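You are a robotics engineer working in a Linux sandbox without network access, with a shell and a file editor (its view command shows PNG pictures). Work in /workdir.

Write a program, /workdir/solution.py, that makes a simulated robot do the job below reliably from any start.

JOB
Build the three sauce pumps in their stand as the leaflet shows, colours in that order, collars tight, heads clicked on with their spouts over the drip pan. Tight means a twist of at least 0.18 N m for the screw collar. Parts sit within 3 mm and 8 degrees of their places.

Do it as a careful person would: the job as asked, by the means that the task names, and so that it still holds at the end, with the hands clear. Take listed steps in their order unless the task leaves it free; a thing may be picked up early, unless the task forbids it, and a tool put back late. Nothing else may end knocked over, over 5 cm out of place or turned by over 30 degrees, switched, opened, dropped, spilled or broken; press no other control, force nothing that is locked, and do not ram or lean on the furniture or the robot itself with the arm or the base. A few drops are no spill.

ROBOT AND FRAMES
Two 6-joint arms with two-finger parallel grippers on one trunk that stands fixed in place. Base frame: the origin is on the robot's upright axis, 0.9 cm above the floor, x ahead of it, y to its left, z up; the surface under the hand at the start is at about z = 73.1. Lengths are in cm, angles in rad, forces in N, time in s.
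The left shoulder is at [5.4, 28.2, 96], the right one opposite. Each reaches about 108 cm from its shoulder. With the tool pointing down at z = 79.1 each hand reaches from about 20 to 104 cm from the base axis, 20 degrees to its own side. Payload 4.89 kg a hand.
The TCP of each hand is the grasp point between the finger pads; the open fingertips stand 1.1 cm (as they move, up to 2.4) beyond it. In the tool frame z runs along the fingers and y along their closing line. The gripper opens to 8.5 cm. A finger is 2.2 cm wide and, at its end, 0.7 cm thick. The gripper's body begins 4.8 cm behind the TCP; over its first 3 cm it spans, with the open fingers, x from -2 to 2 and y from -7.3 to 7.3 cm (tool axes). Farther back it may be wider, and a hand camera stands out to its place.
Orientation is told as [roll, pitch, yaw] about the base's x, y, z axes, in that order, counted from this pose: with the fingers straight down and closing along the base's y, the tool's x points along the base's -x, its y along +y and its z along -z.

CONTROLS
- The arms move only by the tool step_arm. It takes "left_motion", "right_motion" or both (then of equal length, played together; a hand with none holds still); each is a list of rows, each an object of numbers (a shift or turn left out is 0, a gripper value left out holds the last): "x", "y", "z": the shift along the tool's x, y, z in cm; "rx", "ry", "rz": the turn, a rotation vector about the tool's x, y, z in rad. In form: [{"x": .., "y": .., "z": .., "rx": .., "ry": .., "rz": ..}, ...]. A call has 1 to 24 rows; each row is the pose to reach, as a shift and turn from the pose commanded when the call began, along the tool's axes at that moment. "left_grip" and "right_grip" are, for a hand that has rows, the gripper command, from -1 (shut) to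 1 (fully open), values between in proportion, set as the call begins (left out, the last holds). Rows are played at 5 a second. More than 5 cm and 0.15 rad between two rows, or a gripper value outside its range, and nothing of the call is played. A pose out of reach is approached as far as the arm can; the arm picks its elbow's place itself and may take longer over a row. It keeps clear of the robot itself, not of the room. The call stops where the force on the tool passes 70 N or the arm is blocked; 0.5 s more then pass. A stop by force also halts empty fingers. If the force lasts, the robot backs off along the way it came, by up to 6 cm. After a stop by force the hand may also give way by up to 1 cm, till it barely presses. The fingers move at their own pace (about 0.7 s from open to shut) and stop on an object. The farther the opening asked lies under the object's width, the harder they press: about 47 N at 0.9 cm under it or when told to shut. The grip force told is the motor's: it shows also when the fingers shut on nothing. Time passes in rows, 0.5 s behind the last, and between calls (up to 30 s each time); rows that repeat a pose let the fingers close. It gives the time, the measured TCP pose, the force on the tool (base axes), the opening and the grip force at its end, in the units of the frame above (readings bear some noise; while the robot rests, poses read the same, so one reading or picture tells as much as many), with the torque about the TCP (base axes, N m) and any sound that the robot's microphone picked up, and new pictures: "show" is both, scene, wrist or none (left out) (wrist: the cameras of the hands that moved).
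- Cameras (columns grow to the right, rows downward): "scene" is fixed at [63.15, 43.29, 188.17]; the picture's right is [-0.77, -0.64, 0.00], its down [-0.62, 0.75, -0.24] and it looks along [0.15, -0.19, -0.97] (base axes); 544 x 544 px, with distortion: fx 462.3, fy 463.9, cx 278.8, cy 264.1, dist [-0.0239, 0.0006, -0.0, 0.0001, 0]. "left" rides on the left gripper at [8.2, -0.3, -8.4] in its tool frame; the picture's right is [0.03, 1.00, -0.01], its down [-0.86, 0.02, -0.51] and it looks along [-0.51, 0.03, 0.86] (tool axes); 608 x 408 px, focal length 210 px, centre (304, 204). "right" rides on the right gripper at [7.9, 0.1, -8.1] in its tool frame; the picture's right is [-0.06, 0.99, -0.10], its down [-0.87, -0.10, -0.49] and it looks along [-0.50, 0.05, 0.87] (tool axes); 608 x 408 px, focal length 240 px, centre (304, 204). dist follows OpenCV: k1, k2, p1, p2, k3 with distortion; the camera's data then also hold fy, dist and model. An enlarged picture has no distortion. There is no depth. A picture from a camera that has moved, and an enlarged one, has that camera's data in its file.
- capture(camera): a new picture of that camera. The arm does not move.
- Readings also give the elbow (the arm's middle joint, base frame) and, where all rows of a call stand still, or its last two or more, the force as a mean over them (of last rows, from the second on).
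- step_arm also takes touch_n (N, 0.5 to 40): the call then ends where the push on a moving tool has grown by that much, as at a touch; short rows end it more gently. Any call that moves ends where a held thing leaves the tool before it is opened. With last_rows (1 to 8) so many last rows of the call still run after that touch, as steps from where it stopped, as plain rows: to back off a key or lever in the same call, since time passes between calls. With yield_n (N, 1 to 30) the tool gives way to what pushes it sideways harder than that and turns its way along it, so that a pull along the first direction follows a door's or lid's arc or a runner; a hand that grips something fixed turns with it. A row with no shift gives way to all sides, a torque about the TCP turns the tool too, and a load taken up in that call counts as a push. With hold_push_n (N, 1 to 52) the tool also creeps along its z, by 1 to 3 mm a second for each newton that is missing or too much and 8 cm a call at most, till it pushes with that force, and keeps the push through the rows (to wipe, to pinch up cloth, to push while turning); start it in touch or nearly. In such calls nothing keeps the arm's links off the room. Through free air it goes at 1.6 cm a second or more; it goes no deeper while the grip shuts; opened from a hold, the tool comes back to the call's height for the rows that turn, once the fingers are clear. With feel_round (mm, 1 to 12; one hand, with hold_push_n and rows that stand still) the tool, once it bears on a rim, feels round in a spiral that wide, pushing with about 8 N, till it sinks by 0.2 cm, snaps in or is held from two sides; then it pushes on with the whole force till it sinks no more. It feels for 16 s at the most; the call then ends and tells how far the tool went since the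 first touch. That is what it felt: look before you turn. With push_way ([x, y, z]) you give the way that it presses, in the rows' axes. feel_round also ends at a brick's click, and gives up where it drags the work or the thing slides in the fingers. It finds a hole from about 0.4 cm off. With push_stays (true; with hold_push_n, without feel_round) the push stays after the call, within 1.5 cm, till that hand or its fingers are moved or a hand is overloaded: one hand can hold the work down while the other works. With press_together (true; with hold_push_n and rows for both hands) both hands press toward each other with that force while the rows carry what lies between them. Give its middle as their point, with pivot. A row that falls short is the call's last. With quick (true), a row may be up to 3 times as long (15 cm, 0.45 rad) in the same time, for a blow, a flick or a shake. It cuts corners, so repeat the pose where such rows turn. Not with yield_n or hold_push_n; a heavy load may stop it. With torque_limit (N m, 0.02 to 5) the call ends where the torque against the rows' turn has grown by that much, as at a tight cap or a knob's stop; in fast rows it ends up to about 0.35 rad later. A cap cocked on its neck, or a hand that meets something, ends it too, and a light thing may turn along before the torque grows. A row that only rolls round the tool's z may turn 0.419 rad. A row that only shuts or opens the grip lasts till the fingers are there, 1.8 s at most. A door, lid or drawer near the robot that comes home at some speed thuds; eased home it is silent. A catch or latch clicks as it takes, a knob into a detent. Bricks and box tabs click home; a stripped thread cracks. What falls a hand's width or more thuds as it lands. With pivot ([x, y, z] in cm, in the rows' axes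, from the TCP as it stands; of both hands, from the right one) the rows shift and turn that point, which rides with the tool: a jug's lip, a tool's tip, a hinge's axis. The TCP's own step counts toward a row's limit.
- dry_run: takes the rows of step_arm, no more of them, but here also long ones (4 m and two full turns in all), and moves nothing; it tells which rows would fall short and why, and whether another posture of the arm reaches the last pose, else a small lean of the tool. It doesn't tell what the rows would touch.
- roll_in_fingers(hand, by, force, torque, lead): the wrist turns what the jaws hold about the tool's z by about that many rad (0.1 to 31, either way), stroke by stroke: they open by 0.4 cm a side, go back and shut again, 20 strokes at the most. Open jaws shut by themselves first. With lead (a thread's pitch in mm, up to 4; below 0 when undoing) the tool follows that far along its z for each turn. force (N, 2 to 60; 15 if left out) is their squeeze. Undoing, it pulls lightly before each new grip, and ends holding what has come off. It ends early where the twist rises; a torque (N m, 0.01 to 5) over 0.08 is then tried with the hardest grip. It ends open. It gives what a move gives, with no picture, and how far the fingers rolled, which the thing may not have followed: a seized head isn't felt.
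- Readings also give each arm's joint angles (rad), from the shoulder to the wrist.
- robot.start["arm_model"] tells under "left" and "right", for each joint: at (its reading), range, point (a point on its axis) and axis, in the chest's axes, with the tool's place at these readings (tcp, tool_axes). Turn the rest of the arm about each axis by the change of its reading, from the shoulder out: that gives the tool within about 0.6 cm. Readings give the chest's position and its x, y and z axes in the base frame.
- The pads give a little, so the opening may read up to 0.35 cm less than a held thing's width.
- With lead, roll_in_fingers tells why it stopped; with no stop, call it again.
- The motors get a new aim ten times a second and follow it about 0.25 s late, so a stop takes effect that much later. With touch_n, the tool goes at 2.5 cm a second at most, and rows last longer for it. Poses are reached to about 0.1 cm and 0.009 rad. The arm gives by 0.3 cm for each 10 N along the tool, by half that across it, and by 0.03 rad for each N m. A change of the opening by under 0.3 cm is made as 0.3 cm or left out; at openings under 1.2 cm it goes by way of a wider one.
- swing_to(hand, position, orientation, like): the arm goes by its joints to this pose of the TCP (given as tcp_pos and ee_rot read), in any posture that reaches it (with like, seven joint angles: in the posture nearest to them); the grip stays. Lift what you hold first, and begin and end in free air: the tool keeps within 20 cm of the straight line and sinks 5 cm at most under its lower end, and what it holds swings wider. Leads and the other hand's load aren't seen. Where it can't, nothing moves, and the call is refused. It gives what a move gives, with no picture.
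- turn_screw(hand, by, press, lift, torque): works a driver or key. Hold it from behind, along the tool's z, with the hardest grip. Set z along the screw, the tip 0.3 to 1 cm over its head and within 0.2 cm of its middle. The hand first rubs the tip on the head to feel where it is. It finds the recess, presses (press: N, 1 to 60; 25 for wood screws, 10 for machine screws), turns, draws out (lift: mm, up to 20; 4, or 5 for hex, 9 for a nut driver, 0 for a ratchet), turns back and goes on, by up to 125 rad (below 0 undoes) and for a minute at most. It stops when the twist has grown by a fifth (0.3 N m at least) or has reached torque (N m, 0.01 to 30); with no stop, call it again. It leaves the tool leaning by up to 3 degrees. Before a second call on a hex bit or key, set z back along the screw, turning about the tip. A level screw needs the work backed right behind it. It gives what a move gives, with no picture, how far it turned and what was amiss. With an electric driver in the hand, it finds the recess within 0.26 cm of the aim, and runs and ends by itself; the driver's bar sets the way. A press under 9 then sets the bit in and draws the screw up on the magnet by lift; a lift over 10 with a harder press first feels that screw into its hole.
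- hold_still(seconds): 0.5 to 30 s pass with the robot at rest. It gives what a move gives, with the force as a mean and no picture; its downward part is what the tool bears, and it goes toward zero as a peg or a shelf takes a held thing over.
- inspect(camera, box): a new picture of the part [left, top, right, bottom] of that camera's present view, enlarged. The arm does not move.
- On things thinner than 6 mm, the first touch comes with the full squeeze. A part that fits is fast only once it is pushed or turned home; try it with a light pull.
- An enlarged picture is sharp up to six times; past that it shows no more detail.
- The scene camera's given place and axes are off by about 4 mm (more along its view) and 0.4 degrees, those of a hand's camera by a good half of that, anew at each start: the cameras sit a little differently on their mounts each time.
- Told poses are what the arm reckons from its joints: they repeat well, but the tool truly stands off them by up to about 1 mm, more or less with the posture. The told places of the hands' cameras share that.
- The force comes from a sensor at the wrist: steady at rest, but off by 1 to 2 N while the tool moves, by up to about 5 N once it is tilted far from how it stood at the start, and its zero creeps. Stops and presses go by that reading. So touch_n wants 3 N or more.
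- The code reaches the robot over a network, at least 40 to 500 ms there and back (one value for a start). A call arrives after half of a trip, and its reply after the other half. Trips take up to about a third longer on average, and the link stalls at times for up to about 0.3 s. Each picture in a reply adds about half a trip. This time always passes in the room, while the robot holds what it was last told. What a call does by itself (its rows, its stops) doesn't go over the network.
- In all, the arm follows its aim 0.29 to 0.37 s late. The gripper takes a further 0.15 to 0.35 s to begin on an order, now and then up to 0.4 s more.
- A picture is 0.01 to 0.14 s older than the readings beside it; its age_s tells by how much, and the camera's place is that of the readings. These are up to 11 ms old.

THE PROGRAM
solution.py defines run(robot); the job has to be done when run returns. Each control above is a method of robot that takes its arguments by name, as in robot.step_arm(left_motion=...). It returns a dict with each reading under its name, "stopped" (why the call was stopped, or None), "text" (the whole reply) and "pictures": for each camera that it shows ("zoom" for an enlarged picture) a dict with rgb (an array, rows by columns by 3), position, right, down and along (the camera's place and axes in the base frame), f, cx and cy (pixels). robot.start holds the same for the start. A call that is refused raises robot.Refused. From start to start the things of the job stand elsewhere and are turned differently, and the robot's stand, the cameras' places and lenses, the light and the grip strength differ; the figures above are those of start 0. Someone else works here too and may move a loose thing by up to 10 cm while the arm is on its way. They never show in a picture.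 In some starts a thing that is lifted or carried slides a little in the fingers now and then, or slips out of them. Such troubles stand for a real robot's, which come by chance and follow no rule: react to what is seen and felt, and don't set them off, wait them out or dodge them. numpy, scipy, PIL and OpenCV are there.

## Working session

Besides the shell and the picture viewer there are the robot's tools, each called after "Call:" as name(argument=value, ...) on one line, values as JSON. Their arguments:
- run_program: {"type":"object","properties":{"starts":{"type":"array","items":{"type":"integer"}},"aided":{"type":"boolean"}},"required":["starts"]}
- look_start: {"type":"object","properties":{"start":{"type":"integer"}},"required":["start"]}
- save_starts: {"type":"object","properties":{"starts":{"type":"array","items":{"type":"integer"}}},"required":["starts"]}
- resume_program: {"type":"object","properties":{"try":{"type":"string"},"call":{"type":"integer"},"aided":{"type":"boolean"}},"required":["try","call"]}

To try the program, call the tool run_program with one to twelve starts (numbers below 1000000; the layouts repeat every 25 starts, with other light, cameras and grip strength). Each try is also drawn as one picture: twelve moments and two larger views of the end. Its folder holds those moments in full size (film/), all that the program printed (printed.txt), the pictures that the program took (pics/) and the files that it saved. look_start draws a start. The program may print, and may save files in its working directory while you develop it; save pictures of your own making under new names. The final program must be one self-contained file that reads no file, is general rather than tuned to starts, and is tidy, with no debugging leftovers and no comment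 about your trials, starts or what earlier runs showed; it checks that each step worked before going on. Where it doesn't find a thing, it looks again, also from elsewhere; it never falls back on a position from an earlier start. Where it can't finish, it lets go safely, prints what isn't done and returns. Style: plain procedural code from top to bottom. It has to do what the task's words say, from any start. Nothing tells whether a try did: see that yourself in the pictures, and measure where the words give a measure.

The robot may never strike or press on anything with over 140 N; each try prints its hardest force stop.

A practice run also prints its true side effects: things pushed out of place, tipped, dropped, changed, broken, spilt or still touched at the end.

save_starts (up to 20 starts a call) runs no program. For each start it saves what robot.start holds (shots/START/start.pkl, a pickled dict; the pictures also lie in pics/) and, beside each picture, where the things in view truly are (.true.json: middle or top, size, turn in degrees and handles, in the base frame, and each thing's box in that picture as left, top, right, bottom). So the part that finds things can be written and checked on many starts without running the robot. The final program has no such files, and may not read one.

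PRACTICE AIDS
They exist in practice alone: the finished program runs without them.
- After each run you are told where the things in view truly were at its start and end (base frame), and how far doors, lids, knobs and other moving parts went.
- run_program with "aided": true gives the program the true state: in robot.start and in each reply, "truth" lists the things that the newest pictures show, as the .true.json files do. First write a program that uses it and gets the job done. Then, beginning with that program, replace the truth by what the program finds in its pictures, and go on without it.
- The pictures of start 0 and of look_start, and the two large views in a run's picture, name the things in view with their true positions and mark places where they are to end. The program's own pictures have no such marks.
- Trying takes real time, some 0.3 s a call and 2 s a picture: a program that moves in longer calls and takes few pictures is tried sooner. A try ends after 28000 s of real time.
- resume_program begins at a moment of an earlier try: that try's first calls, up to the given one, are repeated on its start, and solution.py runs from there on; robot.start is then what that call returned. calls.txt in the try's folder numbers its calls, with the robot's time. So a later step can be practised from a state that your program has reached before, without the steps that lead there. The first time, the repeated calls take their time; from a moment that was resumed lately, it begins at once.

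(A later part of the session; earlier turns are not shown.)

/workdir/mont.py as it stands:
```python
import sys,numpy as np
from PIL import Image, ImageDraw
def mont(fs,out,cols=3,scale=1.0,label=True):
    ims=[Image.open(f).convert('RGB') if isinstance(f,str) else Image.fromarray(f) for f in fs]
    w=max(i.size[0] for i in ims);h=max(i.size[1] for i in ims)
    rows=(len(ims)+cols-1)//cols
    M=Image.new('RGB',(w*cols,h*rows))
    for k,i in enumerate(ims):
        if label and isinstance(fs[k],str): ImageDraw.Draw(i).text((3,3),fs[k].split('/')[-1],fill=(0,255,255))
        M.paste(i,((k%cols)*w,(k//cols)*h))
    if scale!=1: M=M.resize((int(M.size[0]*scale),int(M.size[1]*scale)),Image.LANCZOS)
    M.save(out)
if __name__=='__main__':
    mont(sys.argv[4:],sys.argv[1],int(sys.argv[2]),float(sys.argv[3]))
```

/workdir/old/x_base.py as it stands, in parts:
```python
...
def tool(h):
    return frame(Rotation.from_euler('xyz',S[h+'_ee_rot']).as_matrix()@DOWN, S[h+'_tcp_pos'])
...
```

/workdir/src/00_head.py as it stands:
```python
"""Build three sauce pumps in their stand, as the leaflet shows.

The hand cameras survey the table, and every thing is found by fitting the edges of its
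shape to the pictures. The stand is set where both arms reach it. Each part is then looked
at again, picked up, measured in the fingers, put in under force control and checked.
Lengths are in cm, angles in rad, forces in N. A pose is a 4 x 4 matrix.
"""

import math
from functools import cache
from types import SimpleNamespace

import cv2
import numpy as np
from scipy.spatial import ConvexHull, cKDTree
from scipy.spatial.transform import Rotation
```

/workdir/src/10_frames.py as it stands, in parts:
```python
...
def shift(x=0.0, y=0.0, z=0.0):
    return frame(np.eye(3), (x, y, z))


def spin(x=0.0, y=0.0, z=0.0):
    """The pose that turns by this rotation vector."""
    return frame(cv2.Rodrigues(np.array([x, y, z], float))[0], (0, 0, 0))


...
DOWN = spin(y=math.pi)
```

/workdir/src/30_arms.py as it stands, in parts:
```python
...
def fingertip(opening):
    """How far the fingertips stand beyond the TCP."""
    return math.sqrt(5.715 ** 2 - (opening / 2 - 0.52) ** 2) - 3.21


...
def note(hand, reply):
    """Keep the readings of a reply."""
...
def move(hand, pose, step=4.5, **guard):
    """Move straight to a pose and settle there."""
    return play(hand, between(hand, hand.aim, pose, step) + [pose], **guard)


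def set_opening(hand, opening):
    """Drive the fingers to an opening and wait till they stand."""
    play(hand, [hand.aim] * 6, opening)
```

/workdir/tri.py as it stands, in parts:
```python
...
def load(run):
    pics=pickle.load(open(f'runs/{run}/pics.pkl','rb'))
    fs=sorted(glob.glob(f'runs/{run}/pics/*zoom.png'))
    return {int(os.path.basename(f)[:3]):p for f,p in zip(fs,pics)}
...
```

Call:
run_program(starts=[0,1,2,3,4,5,6,7,8,9,10,11], aided=true)

```text
start 0: the program ran to its end; ended at 59 s after 36 calls; force stops 0; side effects: none; picture: runs/008_start0/film.png
truly, at the start (base frame, cm): pump stand middle [90.2, 24.9, 75.5], turned 123.0 degrees; pump bottle middle [73.8, 72.5, 78.5], turned 102.0 degrees; pump barrel middle [106.5, 48.8, 74.1], turned 92.0 degrees; pump plunger middle [94.0, 61.5, 77.2], turned 73.0 degrees; name plate middle [95.6, -13.0, 75.7], turned -76.0 degrees; pump bottle middle [72.3, 53.9, 78.5], turned 16.0 degrees; pump barrel middle [79.6, 59.5, 74.1], turned 140.0 degrees; pump plunger middle [91.9, 56.6, 77.2], turned 16.0 degrees; name plate middle [92.5, -14.5, 75.7], turned -75.0 degrees; pump bottle middle [71.8, 40.8, 78.5], turned -34.0 degrees; pump barrel middle [82.5, 45.8, 74.1], turned -178.0 degrees; pump plunger middle [89.8, 51.7, 77.2], turned 37.0 degrees; name plate middle [89.3, -15.4, 75.7], turned -75.0 degrees; drip pan middle [71.1, 23.9, 74.1], turned -93.0 degrees; screw collar middle [64.9, -1.9, 74.6], turned -111.0 degrees; pump head middle [91.1, 5.5, 74.4], turned 80.0 degrees
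truly, at the end (base frame, cm): pump stand middle [90.2, 24.9, 75.5], turned 123.0 degrees; pump bottle middle [73.8, 72.5, 78.5], turned 102.0 degrees; pump barrel middle [106.5, 48.8, 74.1], turned 92.0 degrees; pump plunger middle [94.0, 61.5, 77.2], turned 73.0 degrees; name plate middle [95.6, -13.0, 75.7], turned -76.0 degrees; pump bottle middle [72.3, 53.9, 78.5], turned 16.0 degrees; pump barrel middle [79.6, 59.5, 74.1], turned 140.0 degrees; pump plunger middle [91.9, 56.6, 77.2], turned 16.0 degrees; name plate middle [92.5, -14.5, 75.7], turned -75.0 degrees; pump bottle middle [71.8, 40.8, 78.5], turned -34.0 degrees; pump barrel middle [82.5, 45.8, 74.1], turned -178.0 degrees; pump plunger middle [89.8, 51.7, 77.2], turned 37.0 degrees; name plate middle [89.3, -15.4, 75.7], turned -75.0 degrees; drip pan middle [71.1, 23.9, 74.1], turned -93.0 degrees; screw collar middle [64.9, -1.9, 74.6], turned -111.0 degrees; pump head middle [91.1, 5.5, 74.4], turned 80.0 degrees
['stopped', 'text', 'taken', 'truth', 'pictures'] ['position', 'right', 'down', 'along', 'f', 'cx', 'cy', 'age_s', 'rgb']
['stopped', 'text', '1.97 times; it has an f, cx and cy of its own', 'truth', 'pictures'] ['position', 'right', 'down', 'along', 'f', 'cx', 'cy', 'age_s', 'rgb']
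off (0.19026297590440433, 0.0028284268890438886)

start 1: the program ran to its end; ended at 50 s after 36 calls; force stops 0; side effects: none; picture: runs/008_start1/film.png
truly, at the start (base frame, cm): pump stand middle [91.8, 26.1, 75.5], turned -90.0 degrees; pump bottle middle [88.6, 71.6, 78.5], turned -11.0 degrees; pump barrel middle [71.5, 77.1, 74.1], turned 67.0 degrees; pump plunger middle [83.0, 58.1, 77.2], turned 122.0 degrees; name plate middle [91.5, -8.4, 75.7], turned -107.0 degrees; pump bottle middle [63.2, 76.6, 78.5], turned 34.0 degrees; pump barrel middle [96.5, 51.1, 74.1], turned 18.0 degrees; pump plunger middle [80.1, 53.6, 77.2], turned -144.0 degrees; name plate middle [88.3, -7.3, 75.7], turned -107.0 degrees; pump bottle middle [77.4, 34.3, 78.5], turned -161.0 degrees; pump barrel middle [66.8, 57.3, 74.1], turned 20.0 degrees; pump plunger middle [77.3, 49.0, 77.2], turned -170.0 degrees; name plate middle [85.3, -5.3, 75.7], turned -107.0 degrees; drip pan middle [63.7, 30.3, 74.1], turned 100.0 degrees; screw collar middle [70.0, -14.3, 74.6], turned -81.0 degrees; pump head middle [91.9, 4.2, 74.4], turned -121.0 degrees
truly, at the end (base frame, cm): pump stand middle [91.8, 26.1, 75.5], turned -90.0 degrees; pump bottle middle [88.6, 71.6, 78.5], turned -11.0 degrees; pump barrel middle [71.5, 77.1, 74.1], turned 67.0 degrees; pump plunger middle [83.0, 58.1, 77.2], turned 122.0 degrees; name plate middle [91.5, -8.4, 75.7], turned -107.0 degrees; pump bottle middle [63.2, 76.6, 78.5], turned 34.0 degrees; pump barrel middle [96.5, 51.1, 74.1], turned 18.0 degrees; pump plunger middle [80.1, 53.6, 77.2], turned -144.0 degrees; name plate middle [88.3, -7.3, 75.7], turned -107.0 degrees; pump bottle middle [77.4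, 34.3, 78.5], turned -161.0 degrees; pump barrel middle [66.8, 57.3, 74.1], turned 20.0 degrees; pump plunger middle [77.3, 49.0, 77.2], turned -170.0 degrees; name plate middle [85.3, -5.3, 75.7], turned -107.0 degrees; drip pan middle [63.7, 30.3, 74.1], turned 100.0 degrees; screw collar middle [70.0, -14.3, 74.6], turned -81.0 degrees; pump head middle [91.9, 4.2, 74.4], turned -121.0 degrees
['stopped', 'text', 'taken', 'truth', 'pictures'] ['position', 'right', 'down', 'along', 'f', 'cx', 'cy', 'age_s', 'rgb']
['stopped', 'text', '1.97 times; it has an f, cx and cy of its own', 'truth', 'pictures'] ['position', 'right', 'down', 'along', 'f', 'cx', 'cy', 'age_s', 'rgb']

start 2: the program ran to its end; ended at 63 s after 36 calls; force stops 0; side effects: none; picture: runs/008_start2/film.png
truly, at the start (base frame, cm): pump stand middle [92.6, 22.1, 77.3], turned -94.0 degrees; pump bottle middle [81.0, 54.6, 80.2], turned -84.0 degrees; pump barrel middle [98.7, 59.1, 75.8], turned -107.0 degrees; pump plunger middle [89.0, 49.6, 78.9], turned -81.0 degrees; name plate middle [97.7, -26.0, 77.5], turned -119.0 degrees; pump bottle middle [108.0, 38.9, 80.2], turned 127.0 degrees; pump barrel middle [71.1, 47.8, 75.8], turned 89.0 degrees; pump plunger middle [88.6, 44.4, 78.9], turned -17.0 degrees; name plate middle [94.8, -24.4, 77.5], turned -119.0 degrees; pump bottle middle [66.3, 37.2, 80.2], turned 175.0 degrees; pump barrel middle [78.3, 39.5, 75.8], turned -93.0 degrees; pump plunger middle [88.2, 39.2, 78.9], turned -123.0 degrees; name plate middle [91.9, -22.7, 77.5], turned -119.0 degrees; drip pan middle [71.3, 19.9, 75.9], turned 91.0 degrees; screw collar middle [73.6, -20.9, 76.4], turned -36.0 degrees; pump head middle [65.9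, -7.4, 76.2], turned 172.0 degrees
truly, at the end (base frame, cm): pump stand middle [92.6, 22.1, 77.3], turned -94.0 degrees; pump bottle middle [81.0, 54.6, 80.2], turned -84.0 degrees; pump barrel middle [98.7, 59.1, 75.8], turned -107.0 degrees; pump plunger middle [89.0, 49.6, 78.9], turned -81.0 degrees; name plate middle [97.7, -26.0, 77.5], turned -119.0 degrees; pump bottle middle [108.0, 38.9, 80.2], turned 127.0 degrees; pump barrel middle [71.1, 47.8, 75.8], turned 89.0 degrees; pump plunger middle [88.6, 44.4, 78.9], turned -17.0 degrees; name plate middle [94.8, -24.4, 77.5], turned -119.0 degrees; pump bottle middle [66.3, 37.2, 80.2], turned 175.0 degrees; pump barrel middle [78.3, 39.5, 75.8], turned -93.0 degrees; pump plunger middle [88.2, 39.2, 78.9], turned -123.0 degrees; name plate middle [91.9, -22.7, 77.5], turned -119.0 degrees; drip pan middle [71.3, 19.9, 75.9], turned 91.0 degrees; screw collar middle [73.6, -20.9, 76.4], turned -36.0 degrees; pump head middle [65.9, -7.4, 76.2], turned 172.0 degrees
['stopped', 'text', 'taken', 'truth', 'pictures'] ['position', 'right', 'down', 'along', 'f', 'cx', 'cy', 'age_s', 'rgb']
['stopped', 'text', '1.97 times; it has an f, cx and cy of its own', 'truth', 'pictures'] ['position', 'right', 'down', 'along', 'f', 'cx', 'cy', 'age_s', 'rgb']

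start 3: the program ran to its end; ended at 67 s after 36 calls; force stops 0; side effects: none; picture: runs/008_start3/film.png
truly, at the start (base frame, cm): pump stand middle [85.9, 15.2, 77.3], turned 168.0 degrees; pump bottle middle [69.3, 54.3, 80.2], turned 157.0 degrees; pump barrel middle [78.0, 37.2, 75.9], turned 83.0 degrees; pump plunger middle [89.7, 52.5, 79.0], turned -119.0 degrees; name plate middle [86.1, -18.2, 77.5], turned -95.0 degrees; pump bottle middle [79.4, 44.9, 80.2], turned -39.0 degrees; pump barrel middle [92.1, 31.0, 75.9], turned 158.0 degrees; pump plunger middle [90.0, 47.3, 79.0], turned -101.0 degrees; name plate middle [82.8, -17.9, 77.5], turned -95.0 degrees; pump bottle middle [68.2, 46.9, 80.2], turned -14.0 degrees; pump barrel middle [102.3, 27.0, 75.9], turned -86.0 degrees; pump plunger middle [90.2, 42.2, 79.0], turned 67.0 degrees; name plate middle [89.4, -18.5, 77.5], turned -95.0 degrees; drip pan middle [69.3, 18.5, 75.9], turned -96.0 degrees; screw collar middle [62.5, 12.2, 76.4], turned -131.0 degrees; pump head middle [85.8, -0.8, 76.2], turned 19.0 degrees
truly, at the end (base frame, cm): pump stand middle [85.9, 15.2, 77.3], turned 168.0 degrees; pump bottle middle [69.3, 54.3, 80.2], turned 157.0 degrees; pump barrel middle [78.0, 37.2, 75.9], turned 83.0 degrees; pump plunger middle [89.7, 52.5, 79.0], turned -119.0 degrees; name plate middle [86.1, -18.2, 77.5], turned -95.0 degrees; pump bottle middle [79.4, 44.9, 80.2], turned -39.0 degrees; pump barrel middle [92.1, 31.0, 75.9], turned 158.0 degrees; pump plunger middle [90.0, 47.3, 79.0], turned -101.0 degrees; name plate middle [82.8, -17.9, 77.5], turned -95.0 degrees; pump bottle middle [68.2, 46.9, 80.2], turned -14.0 degrees; pump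 barrel middle [102.3, 27.0, 75.9], turned -86.0 degrees; pump plunger middle [90.2, 42.2, 79.0], turned 67.0 degrees; name plate middle [89.4, -18.5, 77.5], turned -95.0 degrees; drip pan middle [69.3, 18.5, 75.9], turned -96.0 degrees; screw collar middle [62.5, 12.2, 76.4], turned -131.0 degrees; pump head middle [85.8, -0.8, 76.2], turned 19.0 degrees
['stopped', 'text', 'taken', 'truth', 'pictures'] ['position', 'right', 'down', 'along', 'f', 'cx', 'cy', 'age_s', 'rgb']
['stopped', 'text', '1.97 times; it has an f, cx and cy of its own', 'truth', 'pictures'] ['position', 'right', 'down', 'along', 'f', 'cx', 'cy', 'age_s', 'rgb']

start 4: the program ran to its end; ended at 51 s after 36 calls; force stops 0; side effects: none; picture: runs/008_start4/film.png
truly, at the start (base frame, cm): pump stand middle [83.1, 28.3, 76.0], turned 105.0 degrees; pump bottle middle [69.3, 71.6, 78.8], turned -87.0 degrees; pump barrel middle [60.7, 57.8, 74.5], turned -19.0 degrees; pump plunger middle [82.5, 58.6, 77.6], turned 175.0 degrees; name plate middle [88.5, -14.0, 76.1], turned -67.0 degrees; pump bottle middle [61.0, 39.6, 78.8], turned -90.0 degrees; pump barrel middle [71.0, 59.2, 74.5], turned 173.0 degrees; pump plunger middle [83.9, 53.6, 77.6], turned -12.0 degrees; name plate middle [91.1, -11.8, 76.1], turned -68.0 degrees; pump bottle middle [69.2, 45.8, 78.8], turned 38.0 degrees; pump barrel middle [74.7, 56.0, 74.5], turned 11.0 degrees; pump plunger middle [85.3, 48.6, 77.6], turned -148.0 degrees; name plate middle [85.4, -15.2, 76.1], turned -67.0 degrees; drip pan middle [66.6, 24.4, 74.5], turned -83.0 degrees; screw collar middle [84.9, 3.3, 75.1], turned -158.0 degrees; pump head middle [74.0, -15.1, 74.9], turned 125.0 degrees
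truly, at the end (base frame, cm): pump stand middle [83.1, 28.3, 76.0], turned 105.0 degrees; pump bottle middle [69.3, 71.6, 78.8], turned -87.0 degrees; pump barrel middle [60.7, 57.8, 74.5], turned -19.0 degrees; pump plunger middle [82.5, 58.6, 77.6], turned 175.0 degrees; name plate middle [88.5, -14.0, 76.1], turned -67.0 degrees; pump barrel middle [71.0, 59.2, 74.5], turned 173.0 degrees; pump plunger middle [83.9, 53.6, 77.6], turned -12.0 degrees; name plate middle [91.1, -11.8, 76.1], turned -68.0 degrees; pump bottle middle [69.2, 45.8, 78.8], turned 38.0 degrees; pump barrel middle [74.7, 56.0, 74.5], turned 11.0 degrees; pump plunger middle [85.3, 48.6, 77.6], turned -148.0 degrees; name plate middle [85.4, -15.2, 76.1], turned -67.0 degrees; drip pan middle [66.6, 24.4, 74.5], turned -83.0 degrees; screw collar middle [84.9, 3.3, 75.1], turned -158.0 degrees; pump head middle [74.0, -15.1, 74.9], turned 125.0 degrees; screw collar middle [73.2, 10.6, 75.1], turned -89.0 degrees
['stopped', 'text', 'taken', 'truth', 'pictures'] ['position', 'right', 'down', 'along', 'f', 'cx', 'cy', 'age_s', 'rgb']
['stopped', 'text', '1.97 times; it has an f, cx and cy of its own', 'truth', 'pictures'] ['position', 'right', 'down', 'along', 'f', 'cx', 'cy', 'age_s', 'rgb']

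start 5: the program ran to its end; ended at 55 s after 36 calls; force stops 0; side effects: none; picture: runs/008_start5/film.png
truly, at the start (base frame, cm): pump stand middle [93.8, 25.8, 76.2], turned 94.0 degrees; pump bottle middle [72.8, 45.3, 79.1], turned 34.0 degrees; pump barrel middle [80.6, 63.9, 74.7], turned 160.0 degrees; pump plunger middle [91.4, 62.3, 77.9], turned 4.0 degrees; name plate middle [88.0, -15.0, 76.4], turned -126.0 degrees; pump bottle middle [96.4, 75.7, 79.1], turned 178.0 degrees; pump barrel middle [93.7, 45.4, 74.7], turned -85.0 degrees; pump plunger middle [91.0, 56.9, 77.9], turned -24.0 degrees; name plate middle [90.7, -17.0, 76.4], turned -126.0 degrees; pump bottle middle [82.8, 53.0, 79.1], turned -163.0 degrees; pump barrel middle [79.5, 78.6, 74.7], turned 73.0 degrees; pump plunger middle [90.5, 51.6, 77.9], turned 38.0 degrees; name plate middle [85.2, -13.0, 76.4], turned -126.0 degrees; drip pan middle [77.8, 25.6, 74.7], turned -85.0 degrees; screw collar middle [70.3, -15.0, 75.2], turned -75.0 degrees; pump head middle [68.3, 18.0, 75.0], turned -164.0 degrees
truly, at the end (base frame, cm): pump stand middle [93.8, 25.8, 76.2], turned 94.0 degrees; pump bottle middle [72.8, 45.3, 79.1], turned 34.0 degrees; pump barrel middle [80.6, 63.9, 74.7], turned 160.0 degrees; pump plunger middle [91.4, 62.3, 77.9], turned 4.0 degrees; name plate middle [88.0, -15.0, 76.4], turned -126.0 degrees; pump bottle middle [96.4, 75.7, 79.1], turned 178.0 degrees; pump barrel middle [93.7, 45.4, 74.7], turned -85.0 degrees; pump plunger middle [91.0, 56.9, 77.9], turned -24.0 degrees; name plate middle [90.7, -17.0, 76.4], turned -126.0 degrees; pump bottle middle [82.8, 53.0, 79.1], turned -163.0 degrees; pump barrel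 middle [79.5, 78.6, 74.7], turned 73.0 degrees; pump plunger middle [90.5, 51.6, 77.9], turned 38.0 degrees; name plate middle [85.2, -13.0, 76.4], turned -126.0 degrees; drip pan middle [77.8, 25.6, 74.7], turned -85.0 degrees; screw collar middle [70.3, -15.0, 75.2], turned -75.0 degrees; pump head middle [68.3, 18.0, 75.0], turned -164.0 degrees
['stopped', 'text', 'taken', 'truth', 'pictures'] ['position', 'right', 'down', 'along', 'f', 'cx', 'cy', 'age_s', 'rgb']
['stopped', 'text', '1.97 times; it has an f, cx and cy of its own', 'truth', 'pictures'] ['position', 'right', 'down', 'along', 'f', 'cx', 'cy', 'age_s', 'rgb']

start 6: the program ran to its end; ended at 46 s after 36 calls; force stops 0; side effects: none; picture: runs/008_start6/film.png
truly, at the start (base frame, cm): pump stand middle [83.6, 22.8, 76.5], turned 53.0 degrees; pump bottle middle [66.3, 49.9, 79.4], turned -110.0 degrees; pump barrel middle [94.9, 51.7, 75.1], turned 97.0 degrees; pump plunger middle [79.8, 58.8, 78.1], turned -89.0 degrees; name plate middle [73.9, -2.3, 76.7], turned -92.0 degrees; pump bottle middle [73.8, 70.3, 79.4], turned -174.0 degrees; pump barrel middle [85.1, 71.1, 75.1], turned 170.0 degrees; pump plunger middle [79.9, 53.5, 78.1], turned -28.0 degrees; name plate middle [77.2, -2.9, 76.7], turned -92.0 degrees; pump bottle middle [67.1, 42.1, 79.4], turned -3.0 degrees; pump barrel middle [89.9, 40.4, 75.1], turned 93.0 degrees; pump plunger middle [80.0, 48.3, 78.1], turned 151.0 degrees; name plate middle [70.6, -2.1, 76.7], turned -92.0 degrees; drip pan middle [66.2, 13.9, 75.1], turned -95.0 degrees; screw collar middle [93.7, 3.3, 75.6], turned -59.0 degrees; pump head middle [102.7, -10.5, 75.4], turned 173.0 degrees
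truly, at the end (base frame, cm): pump stand middle [83.6, 22.8, 76.5], turned 53.0 degrees; pump bottle middle [66.3, 49.9, 79.4], turned -110.0 degrees; pump barrel middle [94.9, 51.7, 75.1], turned 97.0 degrees; pump plunger middle [79.8, 58.8, 78.1], turned -89.0 degrees; name plate middle [73.9, -2.3, 76.7], turned -92.0 degrees; pump bottle middle [73.8, 70.3, 79.4], turned -174.0 degrees; pump barrel middle [85.1, 71.1, 75.1], turned 170.0 degrees; pump plunger middle [79.9, 53.5, 78.1], turned -28.0 degrees; name plate middle [77.2, -2.9, 76.7], turned -92.0 degrees; pump bottle middle [67.1, 42.1, 79.4], turned -3.0 degrees; pump barrel middle [89.9, 40.4, 75.1], turned 93.0 degrees; pump plunger middle [80.0, 48.3, 78.1], turned 151.0 degrees; name plate middle [70.6, -2.1, 76.7], turned -92.0 degrees; drip pan middle [66.2, 13.9, 75.1], turned -95.0 degrees; screw collar middle [93.7, 3.3, 75.6], turned -59.0 degrees; pump head middle [102.7, -10.5, 75.4], turned 173.0 degrees
['stopped', 'text', 'taken', 'truth', 'pictures'] ['position', 'right', 'down', 'along', 'f', 'cx', 'cy', 'age_s', 'rgb']
['stopped', 'text', '1.97 times; it has an f, cx and cy of its own', 'truth', 'pictures'] ['position', 'right', 'down', 'along', 'f', 'cx', 'cy', 'age_s', 'rgb']

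start 7: the program ran to its end; ended at 48 s after 36 calls; force stops 0; side effects: none; picture: runs/008_start7/film.png
truly, at the start (base frame, cm): pump stand middle [86.7, 22.9, 77.4], turned 15.0 degrees; pump bottle middle [72.7, 56.2, 80.4], turned -124.0 degrees; pump barrel middle [96.8, 53.9, 76.1], turned -49.0 degrees; pump plunger middle [87.3, 58.3, 79.1], turned -80.0 degrees; name plate middle [95.4, -12.5, 77.6], turned -80.0 degrees; pump bottle middle [87.3, 71.2, 80.4], turned 4.0 degrees; pump barrel middle [90.6, 63.7, 75.9], turned -111.0 degrees; pump plunger middle [86.9, 52.9, 79.1], turned 165.0 degrees; name plate middle [91.9, -13.1, 77.6], turned -80.0 degrees; pump bottle middle [83.6, 36.9, 80.4], turned -66.0 degrees; pump barrel middle [106.1, 47.2, 75.9], turned 60.0 degrees; pump plunger middle [86.5, 47.4, 79.1], turned 23.0 degrees; name plate middle [88.5, -13.7, 77.6], turned -80.0 degrees; drip pan middle [66.5, 17.0, 75.9], turned -93.0 degrees; screw collar middle [65.2, -8.7, 76.4], turned 68.0 degrees; pump head middle [75.6, -10.7, 76.2], turned -78.0 degrees
truly, at the end (base frame, cm): pump stand middle [86.7, 22.9, 77.4], turned 15.0 degrees; pump bottle middle [72.7, 56.2, 80.4], turned -124.0 degrees; pump barrel middle [96.8, 53.9, 76.1], turned -49.0 degrees; pump plunger middle [87.3, 58.3, 79.1], turned -80.0 degrees; name plate middle [95.4, -12.5, 77.6], turned -80.0 degrees; pump bottle middle [87.3, 71.2, 80.4], turned 4.0 degrees; pump barrel middle [90.6, 63.7, 75.9], turned -111.0 degrees; pump plunger middle [86.9, 52.9, 79.1], turned 165.0 degrees; name plate middle [91.9, -13.1, 77.6], turned -80.0 degrees; pump bottle middle [83.6, 36.9, 80.4], turned -66.0 degrees; pump barrel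 middle [106.1, 47.2, 75.9], turned 60.0 degrees; pump plunger middle [86.5, 47.4, 79.1], turned 23.0 degrees; name plate middle [88.5, -13.7, 77.6], turned -80.0 degrees; drip pan middle [66.5, 17.0, 75.9], turned -93.0 degrees; screw collar middle [65.2, -8.7, 76.4], turned 68.0 degrees; pump head middle [75.6, -10.7, 76.2], turned -78.0 degrees
['stopped', 'text', 'taken', 'truth', 'pictures'] ['position', 'right', 'down', 'along', 'f', 'cx', 'cy', 'age_s', 'rgb']
['stopped', 'text', '1.97 times; it has an f, cx and cy of its own', 'truth', 'pictures'] ['position', 'right', 'down', 'along', 'f', 'cx', 'cy', 'age_s', 'rgb']

start 8: the program ran to its end; ended at 64 s after 36 calls; force stops 0; side effects: none; picture: runs/008_start8/film.png
truly, at the start (base frame, cm): pump stand middle [87.9, 16.5, 76.9], turned -94.0 degrees; pump bottle middle [66.4, 42.3, 79.7], turned -100.0 degrees; pump barrel middle [75.4, 40.1, 75.5], turned -12.0 degrees; pump plunger middle [90.2, 50.6, 78.5], turned 141.0 degrees; name plate middle [91.7, -18.5, 77.1], turned -104.0 degrees; pump bottle middle [69.8, 53.5, 79.7], turned -109.0 degrees; pump barrel middle [84.0, 56.1, 75.5], turned -119.0 degrees; pump plunger middle [87.5, 46.2, 78.5], turned -161.0 degrees; name plate middle [95.0, -18.8, 77.1], turned -104.0 degrees; pump bottle middle [64.2, -4.9, 79.7], turned -87.0 degrees; pump barrel middle [61.9, 49.4, 75.5], turned 101.0 degrees; pump plunger middle [84.8, 41.9, 78.5], turned -130.0 degrees; name plate middle [88.7, -17.2, 77.1], turned -104.0 degrees; drip pan middle [69.1, 15.5, 75.5], turned -65.0 degrees; screw collar middle [77.9, -7.9, 76.0], turned 133.0 degrees; pump head middle [81.9, -3.1, 75.8], turned 82.0 degrees
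truly, at the end (base frame, cm): pump stand middle [87.9, 16.5, 76.9], turned -94.0 degrees; pump bottle middle [66.4, 42.3, 79.7], turned -100.0 degrees; pump barrel middle [75.4, 40.1, 75.5], turned -12.0 degrees; pump plunger middle [90.2, 50.6, 78.5], turned 141.0 degrees; name plate middle [91.7, -18.5, 77.1], turned -104.0 degrees; pump bottle middle [69.8, 53.5, 79.7], turned -109.0 degrees; pump barrel middle [84.0, 56.1, 75.5], turned -119.0 degrees; pump plunger middle [87.5, 46.2, 78.5], turned -161.0 degrees; name plate middle [95.0, -18.8, 77.1], turned -104.0 degrees; pump bottle middle [64.2, -4.9, 79.7], turned -87.0 degrees; pump barrel middle [61.9, 49.4, 75.5], turned 101.0 degrees; pump plunger middle [84.8, 41.9, 78.5], turned -130.0 degrees; name plate middle [88.7, -17.2, 77.1], turned -104.0 degrees; drip pan middle [69.1, 15.5, 75.5], turned -65.0 degrees; screw collar middle [77.9, -7.9, 76.0], turned 133.0 degrees; pump head middle [81.9, -3.1, 75.8], turned 82.0 degrees
['stopped', 'text', 'taken', 'truth', 'pictures'] ['position', 'right', 'down', 'along', 'f', 'cx', 'cy', 'age_s', 'rgb']
['stopped', 'text', '1.97 times; it has an f, cx and cy of its own', 'truth', 'pictures'] ['position', 'right', 'down', 'along', 'f', 'cx', 'cy', 'age_s', 'rgb']

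start 9: the program ran to its end; ended at 57 s after 36 calls; force stops 0; side effects: none; picture: runs/008_start9/film.png
truly, at the start (base frame, cm): pump stand middle [89.7, 17.7, 77.0], turned -77.0 degrees; pump bottle middle [76.5, 59.9, 79.8], turned 126.0 degrees; pump barrel middle [107.1, 52.9, 75.8], turned 88.0 degrees; pump plunger middle [95.6, 53.8, 78.6], turned 66.0 degrees; name plate middle [91.4, -20.1, 77.1], turned -103.0 degrees; pump bottle middle [100.1, 34.4, 79.8], turned 176.0 degrees; pump barrel middle [74.3, 68.3, 75.5], turned 102.0 degrees; pump plunger middle [94.5, 48.8, 78.6], turned -47.0 degrees; name plate middle [88.0, -20.0, 77.1], turned -104.0 degrees; pump bottle middle [98.0, 65.3, 79.8], turned -92.0 degrees; pump barrel middle [88.1, 36.6, 75.5], turned 100.0 degrees; pump plunger middle [93.5, 43.7, 78.6], turned 116.0 degrees; name plate middle [94.4, -21.6, 77.1], turned -104.0 degrees; drip pan middle [73.4, 30.3, 75.5], turned -86.0 degrees; screw collar middle [85.3, 0.9, 76.1], turned -169.0 degrees; pump head middle [74.2, -17.4, 75.9], turned -68.0 degrees
truly, at the end (base frame, cm): pump stand middle [89.7, 17.7, 77.0], turned -77.0 degrees; pump bottle middle [76.5, 59.9, 79.8], turned 126.0 degrees; pump barrel middle [107.1, 52.9, 75.8], turned 88.0 degrees; pump plunger middle [95.6, 53.8, 78.6], turned 66.0 degrees; name plate middle [91.4, -20.1, 77.1], turned -103.0 degrees; pump bottle middle [100.1, 34.4, 79.8], turned 176.0 degrees; pump barrel middle [74.3, 68.3, 75.5], turned 102.0 degrees; pump plunger middle [94.5, 48.8, 78.6], turned -47.0 degrees; name plate middle [88.0, -20.0, 77.1], turned -104.0 degrees; pump bottle middle [98.0, 65.3, 79.8], turned -92.0 degrees; pump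 barrel middle [88.1, 36.6, 75.5], turned 100.0 degrees; pump plunger middle [93.5, 43.7, 78.6], turned 116.0 degrees; name plate middle [94.4, -21.6, 77.1], turned -104.0 degrees; drip pan middle [73.4, 30.3, 75.5], turned -86.0 degrees; screw collar middle [85.3, 0.9, 76.1], turned -169.0 degrees; pump head middle [74.2, -17.4, 75.9], turned -68.0 degrees
['stopped', 'text', 'taken', 'truth', 'pictures'] ['position', 'right', 'down', 'along', 'f', 'cx', 'cy', 'age_s', 'rgb']
['stopped', 'text', '1.97 times; it has an f, cx and cy of its own', 'truth', 'pictures'] ['position', 'right', 'down', 'along', 'f', 'cx', 'cy', 'age_s', 'rgb']

start 10: the program ran to its end; ended at 46 s after 36 calls; force stops 0; side effects: none; picture: runs/008_start10/film.png
truly, at the start (base frame, cm): pump stand middle [88.9, 6.1, 76.3], turned 176.0 degrees; pump bottle middle [76.6, 38.1, 79.2], turned 67.0 degrees; pump barrel middle [70.4, 52.4, 74.9], turned -24.0 degrees; pump plunger middle [86.0, 48.0, 78.0], turned 136.0 degrees; name plate middle [92.6, -17.9, 76.5], turned -95.0 degrees; pump bottle middle [66.2, 38.6, 79.2], turned 163.0 degrees; pump barrel middle [98.7, 25.8, 74.9], turned -121.0 degrees; pump plunger middle [87.0, 42.8, 78.0], turned 122.0 degrees; name plate middle [89.3, -17.9, 76.5], turned -93.0 degrees; pump bottle middle [101.3, 49.1, 79.2], turned 69.0 degrees; pump barrel middle [81.4, 60.9, 74.9], turned -8.0 degrees; pump plunger middle [88.0, 37.6, 78.0], turned 82.0 degrees; name plate middle [96.0, -18.3, 76.5], turned -93.0 degrees; drip pan middle [69.7, 18.2, 74.9], turned 88.0 degrees; screw collar middle [67.2, -8.3, 75.4], turned -55.0 degrees; pump head middle [77.1, -12.0, 75.2], turned -168.0 degrees
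truly, at the end (base frame, cm): pump stand middle [88.9, 6.1, 76.3], turned 176.0 degrees; pump bottle middle [76.6, 38.1, 79.2], turned 67.0 degrees; pump barrel middle [70.4, 52.4, 74.9], turned -24.0 degrees; pump plunger middle [86.0, 48.0, 78.0], turned 136.0 degrees; name plate middle [92.6, -17.9, 76.5], turned -95.0 degrees; pump bottle middle [66.2, 38.6, 79.2], turned 163.0 degrees; pump barrel middle [98.7, 25.8, 74.9], turned -121.0 degrees; pump plunger middle [87.0, 42.8, 78.0], turned 122.0 degrees; name plate middle [89.3, -17.9, 76.5], turned -93.0 degrees; pump bottle middle [101.3, 49.1, 79.2], turned 69.0 degrees; pump barrel middle [81.4, 60.9, 74.9], turned -8.0 degrees; pump plunger middle [88.0, 37.6, 78.0], turned 82.0 degrees; name plate middle [96.0, -18.3, 76.5], turned -93.0 degrees; drip pan middle [69.7, 18.2, 74.9], turned 88.0 degrees; screw collar middle [67.2, -8.3, 75.4], turned -55.0 degrees; pump head middle [77.1, -12.0, 75.2], turned -168.0 degrees
['stopped', 'text', 'taken', 'truth', 'pictures'] ['position', 'right', 'down', 'along', 'f', 'cx', 'cy', 'age_s', 'rgb']
['stopped', 'text', '1.97 times; it has an f, cx and cy of its own', 'truth', 'pictures'] ['position', 'right', 'down', 'along', 'f', 'cx', 'cy', 'age_s', 'rgb']
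off (0.16031219541881556, 0.005746301593199034)

start 11: the program ran to its end; ended at 54 s after 36 calls; force stops 0; side effects: none; picture: runs/008_start11/film.png
truly, at the start (base frame, cm): pump stand middle [85.3, 5.6, 76.1], turned 47.0 degrees; pump bottle middle [69.0, 64.9, 79.1], turned 96.0 degrees; pump barrel middle [109.6, 41.6, 74.7], turned -26.0 degrees; pump plunger middle [85.6, 46.1, 77.8], turned -127.0 degrees; name plate middle [92.5, -25.4, 76.3], turned -97.0 degrees; pump bottle middle [64.8, 50.6, 79.1], turned -149.0 degrees; pump barrel middle [78.4, 26.0, 74.7], turned -139.0 degrees; pump plunger middle [84.9, 40.9, 77.8], turned 143.0 degrees; name plate middle [95.9, -25.9, 76.3], turned -97.0 degrees; pump bottle middle [66.8, 32.7, 79.1], turned -127.0 degrees; pump barrel middle [77.2, 57.5, 74.7], turned 68.0 degrees; pump plunger middle [84.2, 35.7, 77.8], turned 145.0 degrees; name plate middle [89.2, -24.8, 76.3], turned -98.0 degrees; drip pan middle [65.3, 15.1, 74.7], turned 86.0 degrees; screw collar middle [80.5, -16.1, 75.2], turned -15.0 degrees; pump head middle [87.9, -37.4, 75.0], turned -55.0 degrees
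truly, at the end (base frame, cm): pump stand middle [85.3, 5.6, 76.1], turned 47.0 degrees; pump bottle middle [69.0, 64.9, 79.1], turned 96.0 degrees; pump barrel middle [109.6, 41.6, 74.7], turned -26.0 degrees; pump plunger middle [85.6, 46.1, 77.8], turned -127.0 degrees; name plate middle [92.5, -25.4, 76.3], turned -97.0 degrees; pump bottle middle [64.8, 50.6, 79.1], turned -149.0 degrees; pump barrel middle [78.4, 26.0, 74.7], turned -139.0 degrees; pump plunger middle [84.9, 40.9, 77.8], turned 143.0 degrees; name plate middle [95.9, -25.9, 76.3], turned -97.0 degrees; pump bottle middle [66.8, 32.7, 79.1], turned -127.0 degrees; pump barrel middle [77.2, 57.5, 74.7], turned 68.0 degrees; pump plunger middle [84.2, 35.7, 77.8], turned 145.0 degrees; name plate middle [89.2, -24.8, 76.3], turned -98.0 degrees; drip pan middle [65.3, 15.1, 74.7], turned 86.0 degrees; screw collar middle [80.5, -16.1, 75.2], turned -15.0 degrees; pump head middle [87.9, -37.4, 75.0], turned -55.0 degrees
['stopped', 'text', 'taken', 'truth', 'pictures'] ['position', 'right', 'down', 'along', 'f', 'cx', 'cy', 'age_s', 'rgb']
['stopped', 'text', '1.97 times; it has an f, cx and cy of its own', 'truth', 'pictures'] ['position', 'right', 'down', 'along', 'f', 'cx', 'cy', 'age_s', 'rgb']
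```

```bash
cd /workdir && python3 -c "
import pickle,mont,numpy as np
P=pickle.load(open('runs/008_start7/pics.pkl','rb'))
print([(p['tag'],p['hand']) for p in P]); print(P[0]['position'],P[0]['right'],P[0]['f'],P[1]['f'],P[1]['cx'],P[1]['rgb'].shape,[p['w'] for p in P])
"; python3 mont.py tmp/a.png 4 0.75 $(ls runs/008_start7/pics/*.png | grep -v 000_)
```

```text
[('survey', 'left'), ('fingers', 'left'), ('fingers', 'left'), ('survey', 'left'), ('survey', 'left'), ('survey', 'left'), ('survey', 'left'), ('survey', 'left'), ('leaflet', 'left'), ('leaflet', 'left'), ('survey', 'right'), ('fingers', 'right'), ('fingers', 'right'), ('survey', 'right'), ('survey', 'right'), ('survey', 'right')]
[ 59.82  68.43 118.35] [-0.0397  0.9992  0.0084] 222.1 438.5 304.0 (408, 608, 3) [8.51, 8.51, 3.0, 8.51, 8.51, 8.51, 8.51, 8.51, 8.51, 8.51, 8.51, 8.51, 2.96, 8.51, 8.51, 8.51]
```

View /workdir/tmp/a.png

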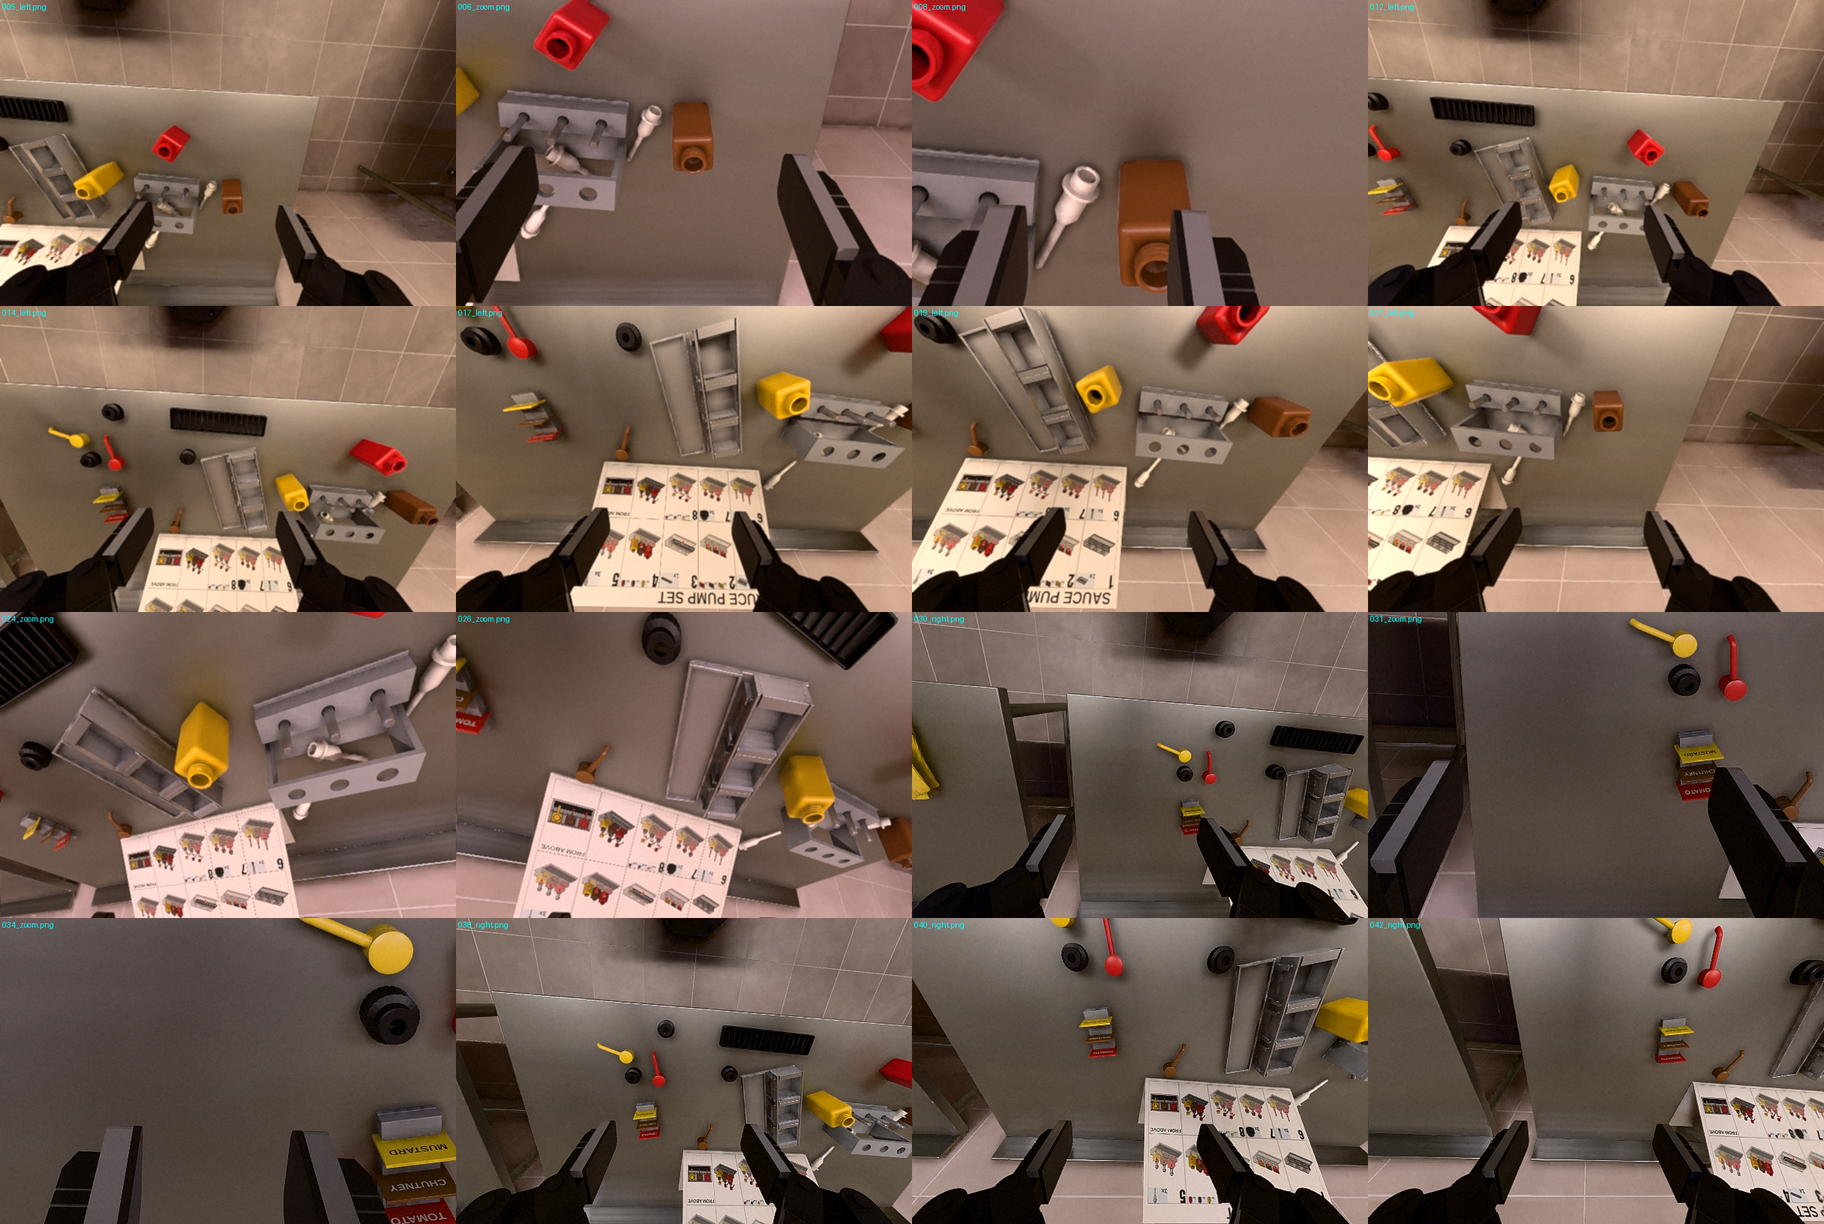

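```bash
cd /workdir && python3 -c "
import pickle,mont,numpy as np,cv2
P=pickle.load(open('runs/008_start7/pics.pkl','rb'))
Q=pickle.load(open('runs/008_start9/pics.pkl','rb'))
R=pickle.load(open('runs/008_start2/pics.pkl','rb'))
c=lambda p,x,y,w=260,h=240:cv2.resize(p['rgb'][y:y+h,x:x+w],(650,600),interpolation=cv2.INTER_CUBIC)
im=np.vstack([np.hstack([c(P[1],30,100),c(P[8],330,40)]),np.hstack([c(Q[8],280,120),c(R[6],200,70,220,200)])])
cv2.imwrite('tmp/a.png',im[...,::-1])
"
```

```text
(no output)
```

View /workdir/tmp/a.png

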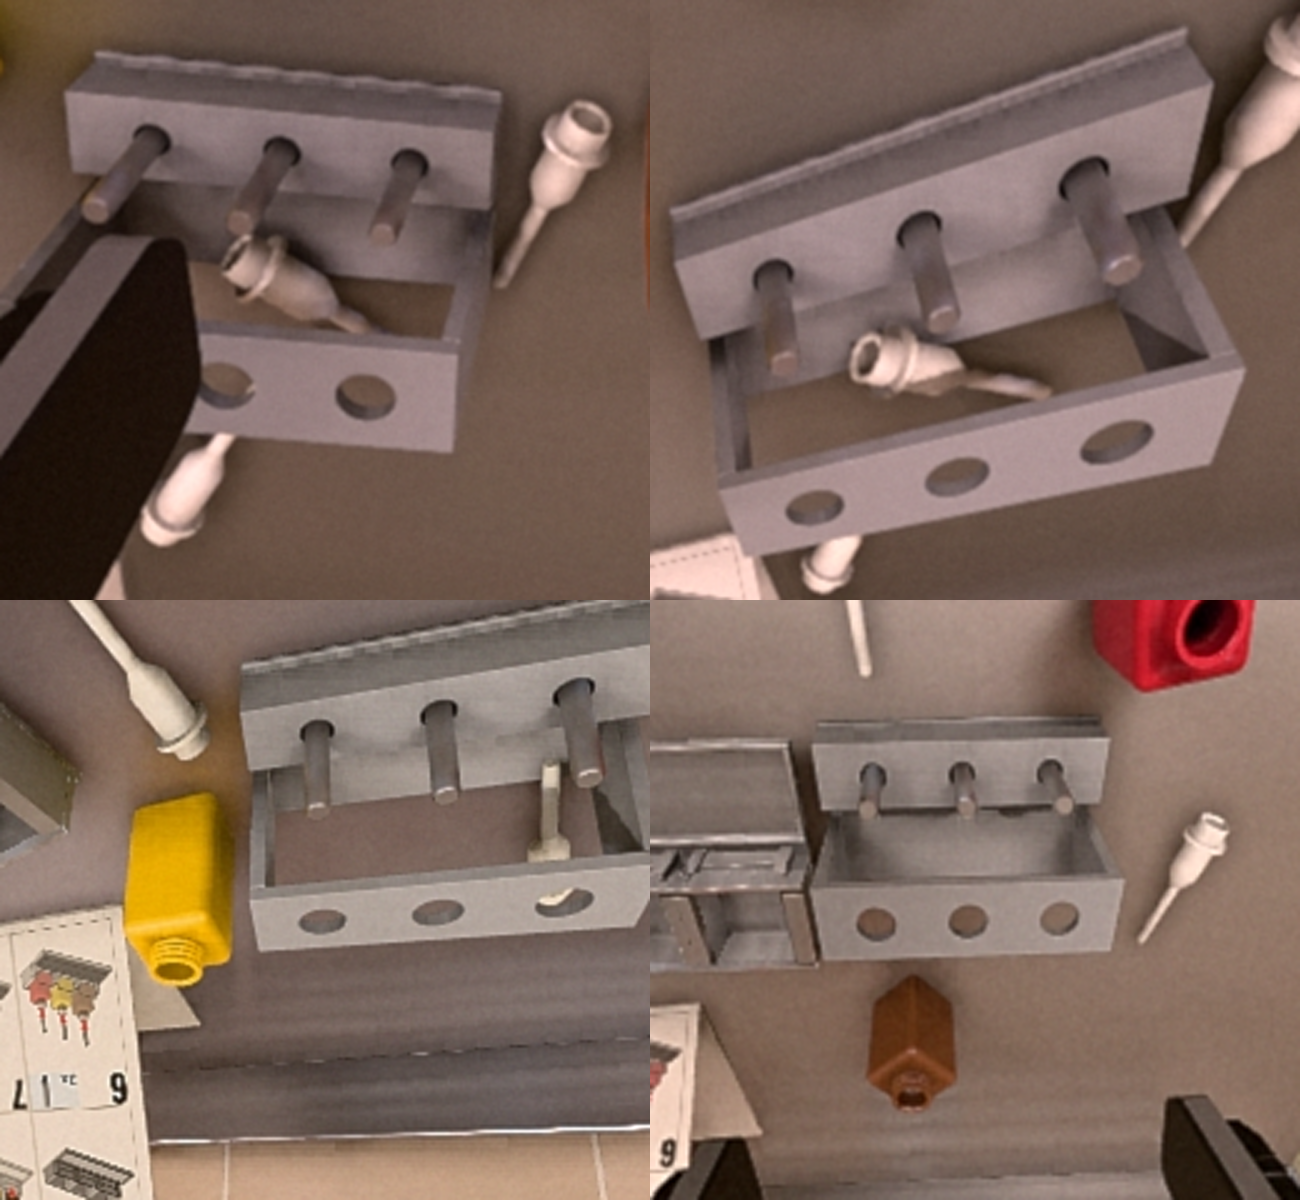

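```bash
cd /workdir
cat > src/x6.py <<'EOF'

import pickle
def run(robot):
    out=[]
    h=SimpleNamespace(robot=robot,name='left',side=1); note(h,robot.start); h.aim=h.tool
    def snap(tag,box=None):
        r=robot.inspect(camera=h.name,box=box) if box else robot.capture(camera=h.name)
        p=dict(r['pictures']['zoom' if box else h.name]); p.update(tag=tag,hand=h.name,tool=h.tool,w=h.opening,truth=r.get('truth')); out.append(p)
    def say(t): print(t,h.tool[:3,3].round(2),h.force,h.reply['left_ft_torque'],h.opening,h.reply['left_finger_force'],h.reply['stopped'])
    tr=lambda n:[t for t in robot.start['truth'] if n in t['name']]
    st=tr('stand')[0]; s=st['size'][0]/25; z=st['foot_top_z'][0]
    P=sorted([np.array(t['centre']) for t in tr('plunger')],key=lambda p:-p[1]); d=P[2]-P[0]
    rack=shift(*np.mean(P,0)[:2],z)@spin(z=math.atan2(d[1],d[0]))
    G=rack@shift(0,6*s,10*s-0.5)@DOWN
    move(h,shift(z=12)@G); snap('rack',[100,60,508,334]); move(h,G,touch_n=8); say('down'); set_opening(h,3.5); say('shut')
    move(h,shift(z=0.6)@G,0.2,touch_n=15); say('up'); move(h,shift(z=1.2)@G,0.2,touch_n=15); say('up'); 
    if not h.reply['stopped']: move(h,shift(z=2.2)@G,0.2,touch_n=8); say('up')
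    snap('rack'); move(h,G,0.3); set_opening(h,8.5); say('open'); move(h,shift(z=15)@G)
    t=tr('pan')[0]; pan=shift(*t['centre'][:2],z)@spin(z=math.radians(t['yaw']%180))
    G=pan@spin(z=-math.pi/2)@DOWN
    move(h,shift(z=25)@G)
    for dx,dz in((8,9),(0,9)):
        move(h,shift(dx,0,dz)@G); snap('pan',[130,0 if dx else 50,478,233 if dx else 283])
    move(h,shift(0,0,9)@G@spin(z=1.5)); snap('pan',[130,50,478,283]); move(h,shift(0,0,9)@G)
    set_opening(h,0); move(h,shift(z=3)@G,1,touch_n=4); say('touch'); print(h.reply['text'], 'tip above table',h.tool[2,3]-fingertip(0)-z)
    move(h,shift(z=9)@G); say('up')
    pickle.dump(out,open('pics.pkl','wb'))
EOF
cat src/00_head.py src/10_frames.py src/30_arms.py src/x6.py > solution.py
```

```text
(no output)
```

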